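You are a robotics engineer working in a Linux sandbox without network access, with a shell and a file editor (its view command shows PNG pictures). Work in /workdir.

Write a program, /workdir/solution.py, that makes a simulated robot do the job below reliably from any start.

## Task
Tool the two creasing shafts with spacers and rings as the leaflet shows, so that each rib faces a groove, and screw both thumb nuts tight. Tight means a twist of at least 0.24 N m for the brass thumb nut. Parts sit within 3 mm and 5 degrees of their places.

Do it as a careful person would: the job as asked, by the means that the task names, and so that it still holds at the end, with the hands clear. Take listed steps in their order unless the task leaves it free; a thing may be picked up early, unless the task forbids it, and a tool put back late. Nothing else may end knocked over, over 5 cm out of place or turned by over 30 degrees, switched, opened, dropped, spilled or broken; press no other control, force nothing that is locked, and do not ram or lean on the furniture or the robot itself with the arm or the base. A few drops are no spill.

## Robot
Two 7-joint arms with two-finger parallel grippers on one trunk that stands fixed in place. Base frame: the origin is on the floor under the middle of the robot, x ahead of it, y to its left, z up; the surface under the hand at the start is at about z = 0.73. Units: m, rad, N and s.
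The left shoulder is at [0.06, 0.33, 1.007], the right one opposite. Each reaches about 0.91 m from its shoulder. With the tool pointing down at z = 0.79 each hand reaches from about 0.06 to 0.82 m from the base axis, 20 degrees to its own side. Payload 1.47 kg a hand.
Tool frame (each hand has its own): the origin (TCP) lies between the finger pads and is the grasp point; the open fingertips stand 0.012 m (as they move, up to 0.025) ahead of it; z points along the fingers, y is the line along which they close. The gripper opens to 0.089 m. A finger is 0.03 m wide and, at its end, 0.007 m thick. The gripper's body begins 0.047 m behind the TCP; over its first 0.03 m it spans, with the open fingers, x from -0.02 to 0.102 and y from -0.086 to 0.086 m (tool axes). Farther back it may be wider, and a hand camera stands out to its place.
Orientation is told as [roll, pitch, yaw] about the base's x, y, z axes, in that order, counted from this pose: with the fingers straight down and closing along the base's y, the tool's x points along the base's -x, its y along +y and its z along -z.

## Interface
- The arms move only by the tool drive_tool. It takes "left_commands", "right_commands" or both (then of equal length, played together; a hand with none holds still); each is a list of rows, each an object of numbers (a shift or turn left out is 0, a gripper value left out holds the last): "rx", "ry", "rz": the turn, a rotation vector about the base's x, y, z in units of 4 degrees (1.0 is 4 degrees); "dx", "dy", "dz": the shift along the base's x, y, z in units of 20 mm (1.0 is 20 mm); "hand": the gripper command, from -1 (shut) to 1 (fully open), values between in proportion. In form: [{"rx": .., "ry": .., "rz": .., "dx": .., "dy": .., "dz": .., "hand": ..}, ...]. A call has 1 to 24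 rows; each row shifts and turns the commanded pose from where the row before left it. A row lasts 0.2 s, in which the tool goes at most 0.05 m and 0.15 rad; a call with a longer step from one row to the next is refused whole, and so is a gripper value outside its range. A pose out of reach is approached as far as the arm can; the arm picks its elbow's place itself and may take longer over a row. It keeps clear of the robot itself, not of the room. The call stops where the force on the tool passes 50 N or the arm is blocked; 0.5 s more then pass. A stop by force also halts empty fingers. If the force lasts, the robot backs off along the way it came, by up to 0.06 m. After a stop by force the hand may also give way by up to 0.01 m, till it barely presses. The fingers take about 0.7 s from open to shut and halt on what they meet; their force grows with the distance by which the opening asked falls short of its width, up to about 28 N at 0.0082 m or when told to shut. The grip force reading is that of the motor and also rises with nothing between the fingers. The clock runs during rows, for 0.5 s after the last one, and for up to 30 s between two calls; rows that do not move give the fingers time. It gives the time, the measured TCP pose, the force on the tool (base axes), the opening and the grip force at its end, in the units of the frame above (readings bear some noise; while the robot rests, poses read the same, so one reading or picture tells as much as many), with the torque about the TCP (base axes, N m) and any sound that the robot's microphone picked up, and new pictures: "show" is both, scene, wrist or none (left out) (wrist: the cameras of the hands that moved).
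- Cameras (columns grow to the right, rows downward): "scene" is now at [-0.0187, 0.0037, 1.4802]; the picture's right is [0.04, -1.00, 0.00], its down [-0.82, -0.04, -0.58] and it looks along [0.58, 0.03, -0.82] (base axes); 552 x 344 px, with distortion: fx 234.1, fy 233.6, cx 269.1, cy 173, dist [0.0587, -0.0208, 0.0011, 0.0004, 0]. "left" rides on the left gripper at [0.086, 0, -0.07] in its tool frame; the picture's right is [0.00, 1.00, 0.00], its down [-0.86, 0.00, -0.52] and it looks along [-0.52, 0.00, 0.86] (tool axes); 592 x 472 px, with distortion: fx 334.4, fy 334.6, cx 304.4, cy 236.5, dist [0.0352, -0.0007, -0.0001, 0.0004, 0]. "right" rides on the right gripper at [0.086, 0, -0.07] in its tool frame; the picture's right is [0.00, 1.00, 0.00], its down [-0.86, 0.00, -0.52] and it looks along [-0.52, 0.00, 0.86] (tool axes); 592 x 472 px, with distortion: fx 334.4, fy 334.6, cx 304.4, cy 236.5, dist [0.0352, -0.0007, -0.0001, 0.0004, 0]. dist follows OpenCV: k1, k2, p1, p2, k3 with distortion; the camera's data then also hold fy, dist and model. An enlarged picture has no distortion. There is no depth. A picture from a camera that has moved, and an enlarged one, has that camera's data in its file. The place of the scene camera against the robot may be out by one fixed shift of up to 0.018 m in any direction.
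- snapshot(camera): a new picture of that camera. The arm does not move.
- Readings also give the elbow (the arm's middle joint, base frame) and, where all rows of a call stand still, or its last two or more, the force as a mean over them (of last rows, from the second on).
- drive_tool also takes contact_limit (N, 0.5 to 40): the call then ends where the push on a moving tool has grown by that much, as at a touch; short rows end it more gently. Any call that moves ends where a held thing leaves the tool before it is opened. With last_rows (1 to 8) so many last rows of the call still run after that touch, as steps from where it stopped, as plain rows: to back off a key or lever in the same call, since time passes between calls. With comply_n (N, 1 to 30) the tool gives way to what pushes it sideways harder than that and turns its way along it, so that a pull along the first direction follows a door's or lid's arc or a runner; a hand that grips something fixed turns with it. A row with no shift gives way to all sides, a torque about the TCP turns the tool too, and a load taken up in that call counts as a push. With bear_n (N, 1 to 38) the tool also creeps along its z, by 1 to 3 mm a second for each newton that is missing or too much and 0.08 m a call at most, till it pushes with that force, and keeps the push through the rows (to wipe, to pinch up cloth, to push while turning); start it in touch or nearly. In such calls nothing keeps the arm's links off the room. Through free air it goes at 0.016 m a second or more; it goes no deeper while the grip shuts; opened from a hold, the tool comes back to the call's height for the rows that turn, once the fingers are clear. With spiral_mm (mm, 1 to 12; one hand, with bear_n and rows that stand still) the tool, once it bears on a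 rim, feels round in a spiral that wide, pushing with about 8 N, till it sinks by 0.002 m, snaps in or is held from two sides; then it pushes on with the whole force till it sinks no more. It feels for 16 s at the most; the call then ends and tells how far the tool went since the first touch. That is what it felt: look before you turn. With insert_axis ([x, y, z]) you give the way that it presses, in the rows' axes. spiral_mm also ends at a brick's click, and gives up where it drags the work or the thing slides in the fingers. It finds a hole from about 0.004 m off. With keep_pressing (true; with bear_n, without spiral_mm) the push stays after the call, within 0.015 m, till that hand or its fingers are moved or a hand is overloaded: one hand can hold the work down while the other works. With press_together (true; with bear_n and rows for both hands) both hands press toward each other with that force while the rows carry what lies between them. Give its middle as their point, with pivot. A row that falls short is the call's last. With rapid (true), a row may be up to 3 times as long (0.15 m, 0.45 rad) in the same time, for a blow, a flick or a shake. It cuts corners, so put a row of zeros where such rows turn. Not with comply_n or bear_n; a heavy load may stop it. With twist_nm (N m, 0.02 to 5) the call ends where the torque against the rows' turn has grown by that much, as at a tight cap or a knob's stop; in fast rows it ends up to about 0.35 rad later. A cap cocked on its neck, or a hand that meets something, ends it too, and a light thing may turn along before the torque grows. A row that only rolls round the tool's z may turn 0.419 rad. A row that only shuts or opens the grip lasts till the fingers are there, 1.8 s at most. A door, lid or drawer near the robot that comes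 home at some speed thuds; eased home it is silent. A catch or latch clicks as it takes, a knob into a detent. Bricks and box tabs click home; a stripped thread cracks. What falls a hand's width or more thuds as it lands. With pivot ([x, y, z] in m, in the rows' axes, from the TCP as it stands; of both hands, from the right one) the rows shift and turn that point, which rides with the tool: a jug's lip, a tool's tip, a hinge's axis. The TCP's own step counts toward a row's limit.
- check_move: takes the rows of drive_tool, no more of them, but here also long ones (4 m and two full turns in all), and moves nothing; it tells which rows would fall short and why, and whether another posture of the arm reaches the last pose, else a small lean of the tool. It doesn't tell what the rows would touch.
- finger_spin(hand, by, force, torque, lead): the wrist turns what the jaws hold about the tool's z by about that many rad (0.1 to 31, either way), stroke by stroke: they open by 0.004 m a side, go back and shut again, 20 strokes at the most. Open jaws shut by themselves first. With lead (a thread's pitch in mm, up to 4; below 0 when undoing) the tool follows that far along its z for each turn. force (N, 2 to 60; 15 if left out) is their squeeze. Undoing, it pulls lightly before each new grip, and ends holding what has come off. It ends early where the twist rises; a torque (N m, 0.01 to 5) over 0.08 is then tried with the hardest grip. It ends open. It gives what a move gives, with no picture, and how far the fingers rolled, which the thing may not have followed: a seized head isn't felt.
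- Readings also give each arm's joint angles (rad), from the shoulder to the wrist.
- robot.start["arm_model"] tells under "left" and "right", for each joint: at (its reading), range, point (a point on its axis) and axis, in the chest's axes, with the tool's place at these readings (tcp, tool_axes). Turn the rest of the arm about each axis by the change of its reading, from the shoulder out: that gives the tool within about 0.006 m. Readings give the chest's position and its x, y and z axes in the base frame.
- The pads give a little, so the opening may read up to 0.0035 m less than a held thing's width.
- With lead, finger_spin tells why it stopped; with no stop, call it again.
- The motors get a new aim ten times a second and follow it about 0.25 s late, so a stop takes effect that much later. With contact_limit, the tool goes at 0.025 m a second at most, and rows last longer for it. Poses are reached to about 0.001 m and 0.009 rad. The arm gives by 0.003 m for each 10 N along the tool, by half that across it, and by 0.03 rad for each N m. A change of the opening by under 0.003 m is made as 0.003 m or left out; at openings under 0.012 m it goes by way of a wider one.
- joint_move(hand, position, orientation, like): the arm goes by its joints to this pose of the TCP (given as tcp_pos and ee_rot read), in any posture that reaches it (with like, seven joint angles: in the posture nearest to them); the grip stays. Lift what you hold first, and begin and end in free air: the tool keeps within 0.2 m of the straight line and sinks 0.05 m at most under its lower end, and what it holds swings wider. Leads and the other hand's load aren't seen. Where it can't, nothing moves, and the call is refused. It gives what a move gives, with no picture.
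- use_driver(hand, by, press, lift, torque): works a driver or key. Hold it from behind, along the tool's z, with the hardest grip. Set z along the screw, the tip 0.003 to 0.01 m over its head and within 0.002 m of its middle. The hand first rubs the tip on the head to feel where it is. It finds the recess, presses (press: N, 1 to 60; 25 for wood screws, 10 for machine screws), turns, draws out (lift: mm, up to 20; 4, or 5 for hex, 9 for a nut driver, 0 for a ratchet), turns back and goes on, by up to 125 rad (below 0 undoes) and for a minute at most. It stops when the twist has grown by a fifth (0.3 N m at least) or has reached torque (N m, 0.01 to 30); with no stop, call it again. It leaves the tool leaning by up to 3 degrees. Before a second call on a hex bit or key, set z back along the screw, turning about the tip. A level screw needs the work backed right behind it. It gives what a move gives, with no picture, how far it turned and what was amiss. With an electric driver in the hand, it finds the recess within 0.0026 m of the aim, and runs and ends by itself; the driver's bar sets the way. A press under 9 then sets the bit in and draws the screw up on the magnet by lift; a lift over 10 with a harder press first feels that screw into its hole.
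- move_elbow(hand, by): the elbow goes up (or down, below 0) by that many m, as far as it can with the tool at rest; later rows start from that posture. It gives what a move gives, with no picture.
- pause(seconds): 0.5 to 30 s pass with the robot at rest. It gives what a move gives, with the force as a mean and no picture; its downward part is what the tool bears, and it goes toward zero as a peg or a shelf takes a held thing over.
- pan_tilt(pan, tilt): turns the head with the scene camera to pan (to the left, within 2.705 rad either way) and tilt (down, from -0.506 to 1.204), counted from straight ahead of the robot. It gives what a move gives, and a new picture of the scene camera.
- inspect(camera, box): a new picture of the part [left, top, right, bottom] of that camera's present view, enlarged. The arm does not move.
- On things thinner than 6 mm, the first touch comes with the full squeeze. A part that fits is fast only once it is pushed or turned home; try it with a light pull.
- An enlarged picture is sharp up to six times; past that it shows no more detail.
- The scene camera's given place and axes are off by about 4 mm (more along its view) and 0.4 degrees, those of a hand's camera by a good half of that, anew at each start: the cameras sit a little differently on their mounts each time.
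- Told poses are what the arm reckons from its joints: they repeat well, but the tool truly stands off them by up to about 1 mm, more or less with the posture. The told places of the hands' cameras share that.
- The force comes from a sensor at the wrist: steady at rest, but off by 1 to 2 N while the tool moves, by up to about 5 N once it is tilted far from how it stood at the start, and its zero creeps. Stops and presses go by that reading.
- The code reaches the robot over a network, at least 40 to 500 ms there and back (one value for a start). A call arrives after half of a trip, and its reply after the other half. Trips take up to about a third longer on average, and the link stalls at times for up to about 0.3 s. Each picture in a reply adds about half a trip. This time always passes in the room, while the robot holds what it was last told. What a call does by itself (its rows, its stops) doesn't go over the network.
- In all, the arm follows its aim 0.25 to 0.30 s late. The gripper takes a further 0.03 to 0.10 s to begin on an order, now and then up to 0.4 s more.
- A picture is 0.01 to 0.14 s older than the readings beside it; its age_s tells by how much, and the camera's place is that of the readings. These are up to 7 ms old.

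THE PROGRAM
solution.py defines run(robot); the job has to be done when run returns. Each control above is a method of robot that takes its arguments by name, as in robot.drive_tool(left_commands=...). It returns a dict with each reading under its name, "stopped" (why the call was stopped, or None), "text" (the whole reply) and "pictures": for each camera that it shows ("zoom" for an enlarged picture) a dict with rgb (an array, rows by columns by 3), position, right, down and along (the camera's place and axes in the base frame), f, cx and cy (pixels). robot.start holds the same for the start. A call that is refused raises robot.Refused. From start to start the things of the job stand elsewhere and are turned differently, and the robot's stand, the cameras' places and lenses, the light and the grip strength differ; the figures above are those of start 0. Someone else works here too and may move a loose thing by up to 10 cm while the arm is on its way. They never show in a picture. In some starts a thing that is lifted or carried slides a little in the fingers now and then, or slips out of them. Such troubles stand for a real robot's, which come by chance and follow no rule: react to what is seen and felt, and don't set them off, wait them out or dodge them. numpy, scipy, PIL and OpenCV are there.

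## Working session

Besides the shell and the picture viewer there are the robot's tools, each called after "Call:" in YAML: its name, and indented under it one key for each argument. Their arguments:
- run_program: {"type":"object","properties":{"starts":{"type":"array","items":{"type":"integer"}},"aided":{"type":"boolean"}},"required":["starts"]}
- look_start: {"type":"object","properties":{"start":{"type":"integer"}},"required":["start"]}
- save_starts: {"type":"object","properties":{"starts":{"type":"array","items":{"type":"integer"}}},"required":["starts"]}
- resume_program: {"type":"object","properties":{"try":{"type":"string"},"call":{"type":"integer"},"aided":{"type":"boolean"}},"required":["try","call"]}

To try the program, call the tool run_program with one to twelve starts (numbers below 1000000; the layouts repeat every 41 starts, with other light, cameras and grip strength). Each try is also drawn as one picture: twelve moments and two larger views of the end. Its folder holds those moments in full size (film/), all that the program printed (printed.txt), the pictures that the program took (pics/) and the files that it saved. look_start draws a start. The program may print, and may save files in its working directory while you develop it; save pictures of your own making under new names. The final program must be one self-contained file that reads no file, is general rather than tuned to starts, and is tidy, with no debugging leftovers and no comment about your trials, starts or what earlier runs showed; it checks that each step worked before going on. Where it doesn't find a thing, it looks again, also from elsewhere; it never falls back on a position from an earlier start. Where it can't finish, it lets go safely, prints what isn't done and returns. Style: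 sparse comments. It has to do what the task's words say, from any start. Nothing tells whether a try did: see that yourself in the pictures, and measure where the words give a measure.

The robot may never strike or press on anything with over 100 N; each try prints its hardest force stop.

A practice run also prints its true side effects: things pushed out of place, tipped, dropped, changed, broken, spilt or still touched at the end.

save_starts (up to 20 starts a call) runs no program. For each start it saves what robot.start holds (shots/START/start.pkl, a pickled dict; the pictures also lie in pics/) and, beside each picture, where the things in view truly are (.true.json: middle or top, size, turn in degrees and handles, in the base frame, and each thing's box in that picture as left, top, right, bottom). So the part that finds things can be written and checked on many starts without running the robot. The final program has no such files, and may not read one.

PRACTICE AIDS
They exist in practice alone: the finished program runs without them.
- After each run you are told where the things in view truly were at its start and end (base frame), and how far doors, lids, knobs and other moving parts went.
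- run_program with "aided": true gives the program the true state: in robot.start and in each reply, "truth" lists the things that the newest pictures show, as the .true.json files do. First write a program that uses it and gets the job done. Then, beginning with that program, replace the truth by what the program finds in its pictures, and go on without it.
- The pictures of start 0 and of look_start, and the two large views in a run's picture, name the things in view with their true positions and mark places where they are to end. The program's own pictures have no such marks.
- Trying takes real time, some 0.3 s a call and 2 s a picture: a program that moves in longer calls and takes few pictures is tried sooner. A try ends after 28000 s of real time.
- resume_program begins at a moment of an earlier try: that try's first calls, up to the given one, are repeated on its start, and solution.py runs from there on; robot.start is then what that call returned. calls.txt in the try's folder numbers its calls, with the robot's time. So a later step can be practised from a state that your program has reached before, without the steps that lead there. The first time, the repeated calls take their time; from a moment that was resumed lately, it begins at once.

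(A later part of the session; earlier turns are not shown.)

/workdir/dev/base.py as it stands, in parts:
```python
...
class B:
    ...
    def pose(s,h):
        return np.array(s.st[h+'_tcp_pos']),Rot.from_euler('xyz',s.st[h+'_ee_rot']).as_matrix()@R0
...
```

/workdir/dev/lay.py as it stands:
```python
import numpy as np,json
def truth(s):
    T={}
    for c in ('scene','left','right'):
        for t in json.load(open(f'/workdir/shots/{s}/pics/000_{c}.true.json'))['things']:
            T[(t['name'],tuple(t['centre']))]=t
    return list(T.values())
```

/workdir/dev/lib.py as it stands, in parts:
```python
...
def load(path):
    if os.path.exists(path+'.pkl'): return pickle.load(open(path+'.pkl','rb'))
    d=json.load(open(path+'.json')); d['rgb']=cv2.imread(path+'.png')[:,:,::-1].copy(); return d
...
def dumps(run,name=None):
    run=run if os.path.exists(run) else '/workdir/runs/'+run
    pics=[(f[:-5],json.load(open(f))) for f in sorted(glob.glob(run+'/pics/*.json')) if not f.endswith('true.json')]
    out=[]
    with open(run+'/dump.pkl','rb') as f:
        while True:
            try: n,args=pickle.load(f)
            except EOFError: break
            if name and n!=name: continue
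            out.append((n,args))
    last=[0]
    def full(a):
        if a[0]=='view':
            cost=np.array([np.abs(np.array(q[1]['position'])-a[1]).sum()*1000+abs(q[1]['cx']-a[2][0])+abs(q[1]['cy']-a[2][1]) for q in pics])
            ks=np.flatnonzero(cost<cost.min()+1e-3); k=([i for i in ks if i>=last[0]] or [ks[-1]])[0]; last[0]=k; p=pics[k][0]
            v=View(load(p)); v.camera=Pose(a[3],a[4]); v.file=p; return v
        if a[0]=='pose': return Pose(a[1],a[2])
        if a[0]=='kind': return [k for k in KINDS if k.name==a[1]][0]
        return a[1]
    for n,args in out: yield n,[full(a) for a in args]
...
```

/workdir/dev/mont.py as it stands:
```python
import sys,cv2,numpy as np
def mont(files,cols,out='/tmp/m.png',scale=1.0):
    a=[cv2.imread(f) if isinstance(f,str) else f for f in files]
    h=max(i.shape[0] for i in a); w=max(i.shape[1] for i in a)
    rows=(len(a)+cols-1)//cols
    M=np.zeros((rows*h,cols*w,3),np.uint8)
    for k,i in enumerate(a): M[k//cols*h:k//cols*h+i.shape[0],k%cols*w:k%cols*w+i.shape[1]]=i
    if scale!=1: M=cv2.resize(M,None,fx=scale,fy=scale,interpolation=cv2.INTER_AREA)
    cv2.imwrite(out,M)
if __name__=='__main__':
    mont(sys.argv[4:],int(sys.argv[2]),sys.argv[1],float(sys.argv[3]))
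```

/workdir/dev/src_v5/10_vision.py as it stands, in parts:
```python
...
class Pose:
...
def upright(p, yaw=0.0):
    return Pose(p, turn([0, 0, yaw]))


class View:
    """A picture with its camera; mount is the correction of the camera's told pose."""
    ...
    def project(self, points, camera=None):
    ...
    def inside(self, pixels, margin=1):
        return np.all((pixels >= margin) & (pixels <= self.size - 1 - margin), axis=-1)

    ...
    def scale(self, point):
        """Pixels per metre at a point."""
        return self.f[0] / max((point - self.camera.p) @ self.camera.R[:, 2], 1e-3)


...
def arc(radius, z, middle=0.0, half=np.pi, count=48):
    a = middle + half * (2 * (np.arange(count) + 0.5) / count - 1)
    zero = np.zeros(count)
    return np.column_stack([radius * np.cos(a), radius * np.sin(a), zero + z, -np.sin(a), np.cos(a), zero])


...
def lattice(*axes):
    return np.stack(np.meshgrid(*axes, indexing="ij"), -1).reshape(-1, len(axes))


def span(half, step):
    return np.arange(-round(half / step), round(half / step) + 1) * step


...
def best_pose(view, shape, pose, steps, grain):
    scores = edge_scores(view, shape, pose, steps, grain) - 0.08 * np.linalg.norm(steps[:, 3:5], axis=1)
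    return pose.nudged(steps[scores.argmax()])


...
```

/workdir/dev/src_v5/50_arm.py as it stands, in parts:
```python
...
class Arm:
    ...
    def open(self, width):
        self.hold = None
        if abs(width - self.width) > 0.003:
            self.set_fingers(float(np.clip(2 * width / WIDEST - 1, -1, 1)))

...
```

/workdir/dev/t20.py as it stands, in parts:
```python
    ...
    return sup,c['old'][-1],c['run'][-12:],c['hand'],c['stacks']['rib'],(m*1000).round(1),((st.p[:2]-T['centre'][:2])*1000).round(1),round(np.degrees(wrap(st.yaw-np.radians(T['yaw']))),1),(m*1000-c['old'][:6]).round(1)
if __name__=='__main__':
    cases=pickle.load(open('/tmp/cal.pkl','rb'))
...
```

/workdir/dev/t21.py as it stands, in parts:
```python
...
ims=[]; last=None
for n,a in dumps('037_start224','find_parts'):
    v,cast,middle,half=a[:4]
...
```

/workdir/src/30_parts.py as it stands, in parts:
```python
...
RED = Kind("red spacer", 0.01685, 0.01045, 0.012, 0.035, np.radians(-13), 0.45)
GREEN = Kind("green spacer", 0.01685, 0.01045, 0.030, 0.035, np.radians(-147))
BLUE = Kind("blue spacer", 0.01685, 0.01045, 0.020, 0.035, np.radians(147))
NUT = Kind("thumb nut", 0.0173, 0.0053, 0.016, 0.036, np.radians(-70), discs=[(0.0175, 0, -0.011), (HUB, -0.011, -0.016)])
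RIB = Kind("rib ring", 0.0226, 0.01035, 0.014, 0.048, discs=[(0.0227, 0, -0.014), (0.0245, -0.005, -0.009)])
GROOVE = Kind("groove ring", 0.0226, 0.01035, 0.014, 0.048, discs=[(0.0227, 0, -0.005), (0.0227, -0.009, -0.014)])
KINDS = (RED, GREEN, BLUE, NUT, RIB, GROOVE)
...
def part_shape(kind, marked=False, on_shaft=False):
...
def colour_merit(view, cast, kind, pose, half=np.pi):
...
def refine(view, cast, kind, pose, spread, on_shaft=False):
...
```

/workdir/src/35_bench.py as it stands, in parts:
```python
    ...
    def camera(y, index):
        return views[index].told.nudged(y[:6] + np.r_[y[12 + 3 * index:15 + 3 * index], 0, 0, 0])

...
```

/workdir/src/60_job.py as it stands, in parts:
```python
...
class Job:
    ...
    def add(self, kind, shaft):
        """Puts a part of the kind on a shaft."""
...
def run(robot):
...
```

View /tmp/a.png

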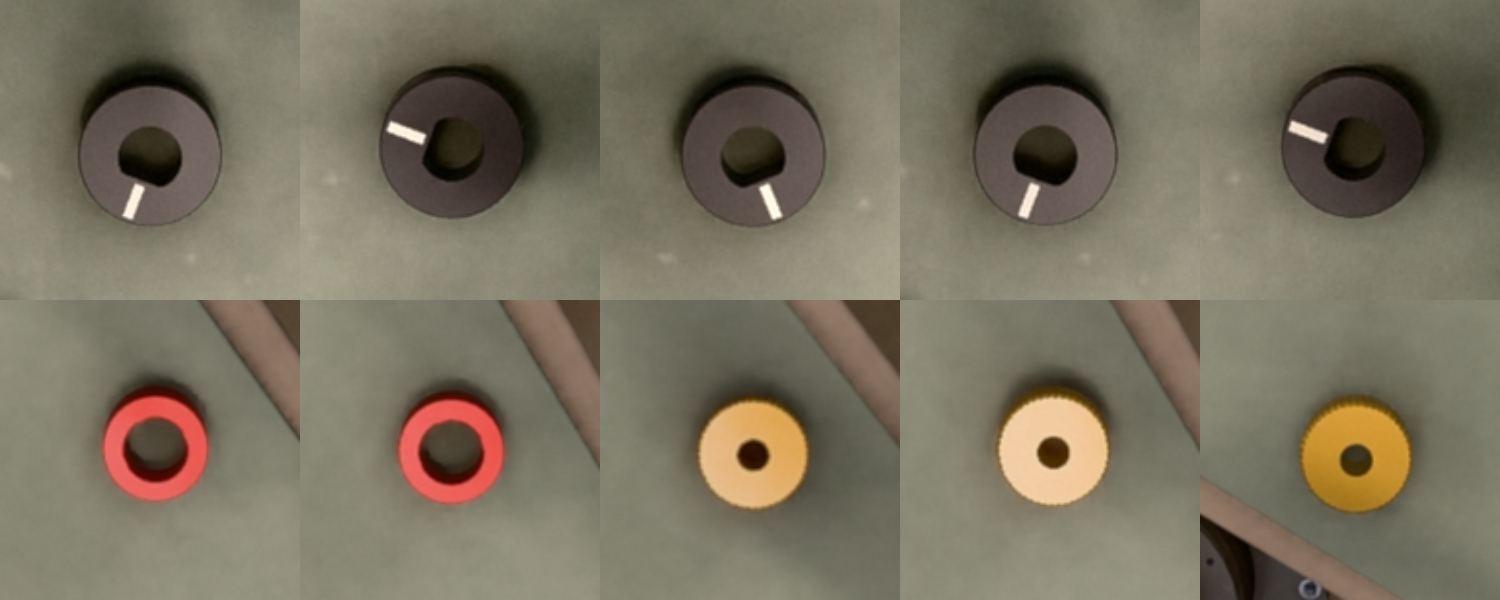

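```bash
cd /workdir/dev; cat > t22.py <<'E'
from lib import *
import sys
from multiprocessing import Pool
N={'red':RED,'gre':GREEN,'blu':BLUE,'bra':NUT,'rib':RIB,'gro':GROOVE}
def one(run):
    s=int(run.split('start')[1])%41
    T=[t for t in truth(s) if t['name'][:3] in N and t['tilt']<5]
    out=[]
    try:
      for n,a in dumps(run,'find_parts'):
        v,cast,middle,half=a[:4]
        for t in T:
            k=N[t['name'][:3]]; c=np.array(t['centre']); top=np.r_[c[:2],middle[2]+k.height]
            if np.any(np.abs(c[:2]-middle[:2])>np.array(half)) or not v.inside(v.project(top+arc(0.033,0,count=8)[:,:3])).all(): continue
            sh=span(0.005,0.001)
            p=refine(v,cast,k,best_pose(v,part_shape(k),upright(top),lattice(sh,sh,[0],[0],[0],[0]),0.0006),[0.002,0.002,0.001,0.01,0.01,0])
            if p.support<0.68: continue
            px=v.project(p.middle); r=int(0.075*v.scale(p.middle)); x0,y0=max(int(px[0])-r,0),max(int(px[1])-r,0)
            pic=dict(rgb=v.rgb[y0:int(px[1])+r,x0:int(px[0])+r].astype(np.uint8),position=v.camera.p,right=v.camera.R[:,0],down=v.camera.R[:,1],along=v.camera.R[:,2],f=v.f[0],cx=v.c[0]-x0,cy=v.c[1]-y0)
            out.append(dict(run=run[-12:],file=v.file[-8:],kind=k.name,pic=pic,cast=cast,pose=(p.pose.p,p.pose.R),support=p.support,merit=p.merit,marked=p.marked,scene=v.camera.p[2]>1.4,level=middle[2]))
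    except Exception as e: print(run,repr(e))
    return out
if __name__=='__main__':
    runs=[r for r in sorted(glob.glob('/workdir/runs/0*')) if int(r.split('/')[-1][:3]) in (24,26,29,31,34,35,37) and os.path.exists(r+'/dump.pkl')]
    with Pool(2) as P: R=sum(P.map(one,runs,1),[])
    pickle.dump(R,open('/tmp/samples.pkl','wb')); print(len(runs),len(R))
E
time OMP_NUM_THREADS=1 python3 t22.py; ls -la /tmp/samples.pkl
```

```text
60 2511
-rw-r--r-- 1 agent agent 338893962 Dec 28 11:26 /tmp/samples.pkl
real	0m56.096s
user	1m35.903s
sys	0m3.467s
```

```bash
cd /workdir/dev; cat > t23.py <<'E'
from lib import *
import sys
K={k.name:k for k in KINDS}
R=pickle.load(open('/tmp/samples.pkl','rb'))
def crop(r,n=150):
    v=View(r['pic']); pose=Pose(*r['pose']); c=v.project(pose([0,0,-0.006])).astype(int); h=int(0.036*v.scale(pose.p))
    im=cv2.copyMakeBorder(r['pic']['rgb'][:,:,::-1],h,h,h,h,cv2.BORDER_CONSTANT)[c[1]:c[1]+2*h,c[0]:c[0]+2*h]
    return cv2.resize(im,(n,n))
if __name__=='__main__':
  rows=[]
  for k in KINDS:
    S=[r for r in R if r['kind']==k.name]
    for r in S:
        v=View(r['pic']); r['c']=colour_merit(v,r['cast'],k,Pose(*r['pose']))
        r['o']=max(colour_merit(v,r['cast'],o,Pose(*r['pose'])) for o in KINDS if o is not k and o.keyed==k.keyed)
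    S.sort(key=lambda r:r['c']-r['o'])
    print(k.name,len(S),'marked',np.mean([r['marked'] for r in S if r['scene']]).round(2),np.mean([r['marked'] for r in S if not r['scene']]).round(2),'low',sum(r['c']<0.7 for r in S),'confusable',sum(r['o']>0.3 for r in S))
    seen=set(); pick=[]
    for r in S:
        key=(r['run'],r['scene'])
        if key not in seen: seen.add(key); pick.append(r)
    pick=pick[:10]
    print('   ',[(r['run'][-3:],'S' if r['scene'] else 'H',round(r['c'],2),round(r['o'],2)) for r in pick])
    rows.append(np.hstack([crop(r) for r in pick]))
  cv2.imwrite('/tmp/a.png',np.vstack(rows))
E
python3 t23.py
```

```text
red spacer 683 marked 0.0 0.0 low 0 confusable 0
    [('t14', 'H', 1.0, 0.26), ('t61', 'H', 1.0, 0.26), ('168', 'S', 0.78, 0.0), ('t86', 'S', 0.78, 0.0), ('133', 'H', 0.99, 0.2), ('181', 'H', 1.0, 0.21), ('100', 'H', 1.0, 0.2), ('224', 'H', 1.0, 0.2), ('166', 'H', 1.0, 0.19), ('t92', 'H', 1.0, 0.19)]
green spacer 279 marked 0.0 0.0 low 0 confusable 0
    [('133', 'H', 1.0, 0.21), ('t10', 'H', 1.0, 0.15), ('t92', 'H', 1.0, 0.11), ('t61', 'H', 1.0, 0.11), ('103', 'H', 1.0, 0.1), ('224', 'H', 1.0, 0.1), ('t74', 'H', 1.0, 0.09), ('t14', 'H', 1.0, 0.09), ('181', 'H', 1.0, 0.08), ('122', 'H', 1.0, 0.08)]
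blue spacer 315 marked 0.0 0.0 low 0 confusable 0
    [('t80', 'H', 0.76, 0.0), ('t18', 'H', 0.83, 0.0), ('t14', 'H', 1.0, 0.17), ('t86', 'H', 1.0, 0.14), ('t61', 'H', 1.0, 0.13), ('133', 'H', 1.0, 0.12), ('181', 'H', 1.0, 0.12), ('148', 'H', 0.89, 0.0), ('t92', 'H', 1.0, 0.11), ('t10', 'H', 1.0, 0.09)]
thumb nut 177 marked 0.0 0.0 low 6 confusable 0
    [('t61', 'H', 0.0, 0.0), ('155', 'H', 0.19, 0.0), ('t86', 'H', 0.44, 0.0), ('t83', 'H', 0.47, 0.0), ('122', 'H', 0.5, 0.0), ('148', 'H', 0.53, 0.0), ('t22', 'H', 0.81, 0.0), ('166', 'H', 0.93, 0.0), ('t82', 'H', 0.97, 0.0), ('168', 'H', 0.98, 0.0)]
rib ring 541 marked 1.0 1.0 low 0 confusable 0
    [('122', 'H', 0.79, 0.0), ('t61', 'H', 0.94, 0.0), ('t11', 'S', 1.0, 0.0), ('t11', 'H', 1.0, 0.0), ('t14', 'S', 1.0, 0.0), ('t14', 'H', 1.0, 0.0), ('t20', 'S', 1.0, 0.0), ('t20', 'H', 1.0, 0.0), ('t26', 'S', 1.0, 0.0), ('t26', 'H', 1.0, 0.0)]
groove ring 516 marked 1.0 1.0 low 37 confusable 37
    [('224', 'H', 0.3, 0.98), ('t14', 'H', 0.47, 0.75), ('133', 'H', 0.49, 0.67), ('122', 'H', 0.27, 0.42), ('t14', 'S', 0.23, 0.38), ('133', 'S', 0.45, 0.59), ('103', 'H', 0.41, 0.46), ('t22', 'H', 0.67, 0.46), ('166', 'H', 0.72, 0.4), ('t92', 'H', 0.73, 0.37)]
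```

View /tmp/a.png

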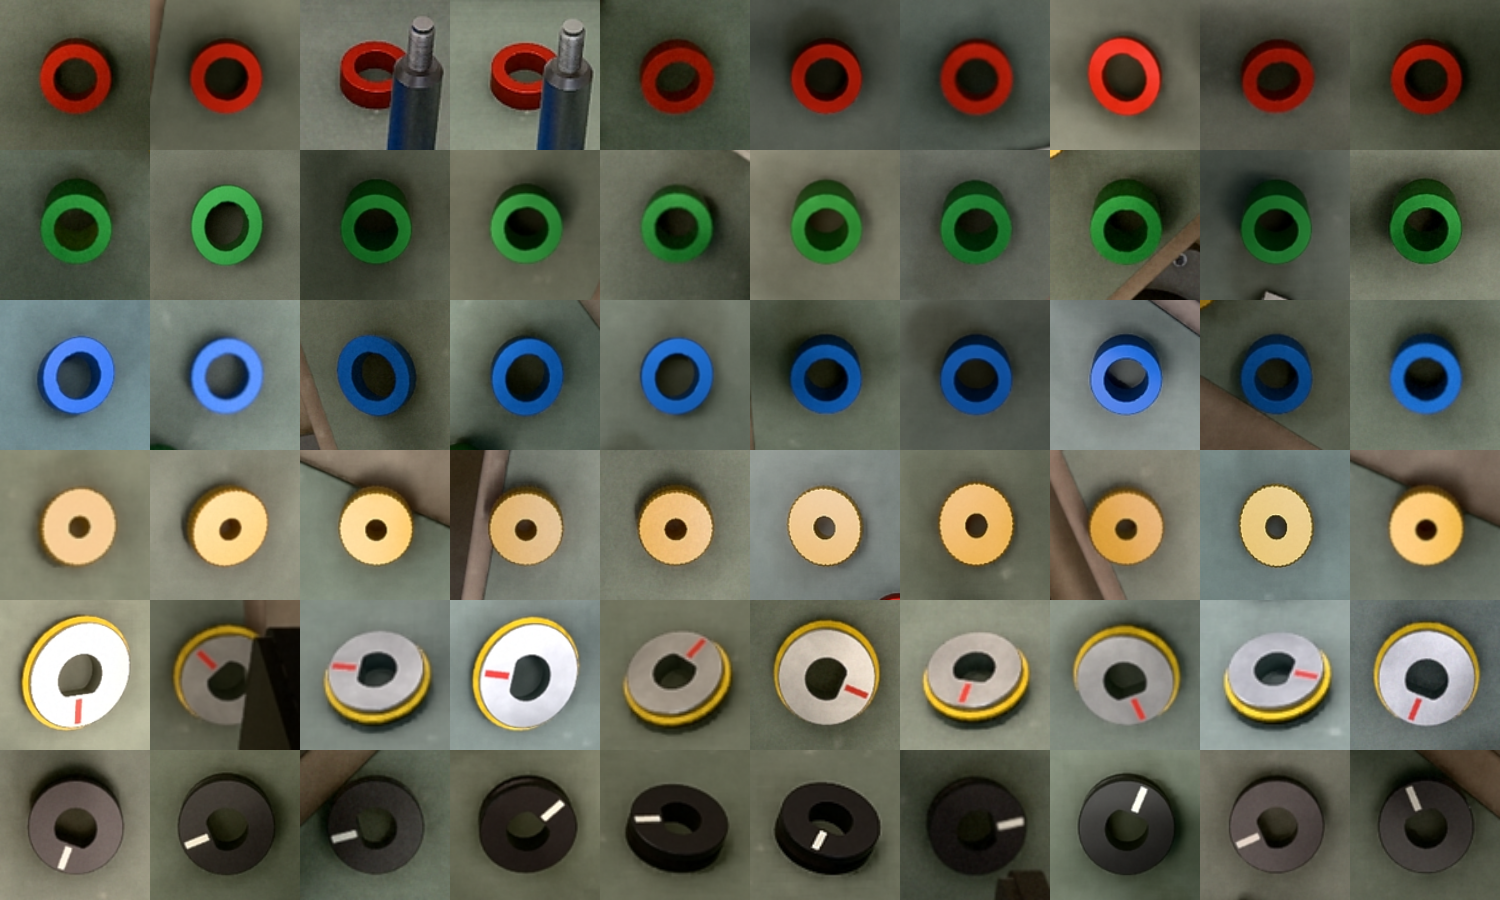

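```bash
cd /workdir; ls; wc -l src/*
```

```text
dev
pics
runs
shots
solution.py
src
start0
    6 src/00_head.py
  273 src/10_vision.py
   59 src/20_stand.py
  298 src/30_parts.py
  207 src/35_bench.py
  130 src/40_hand.py
  204 src/45_plan.py
  163 src/50_arm.py
   80 src/55_debug.py
  540 src/60_job.py
 1960 total
```

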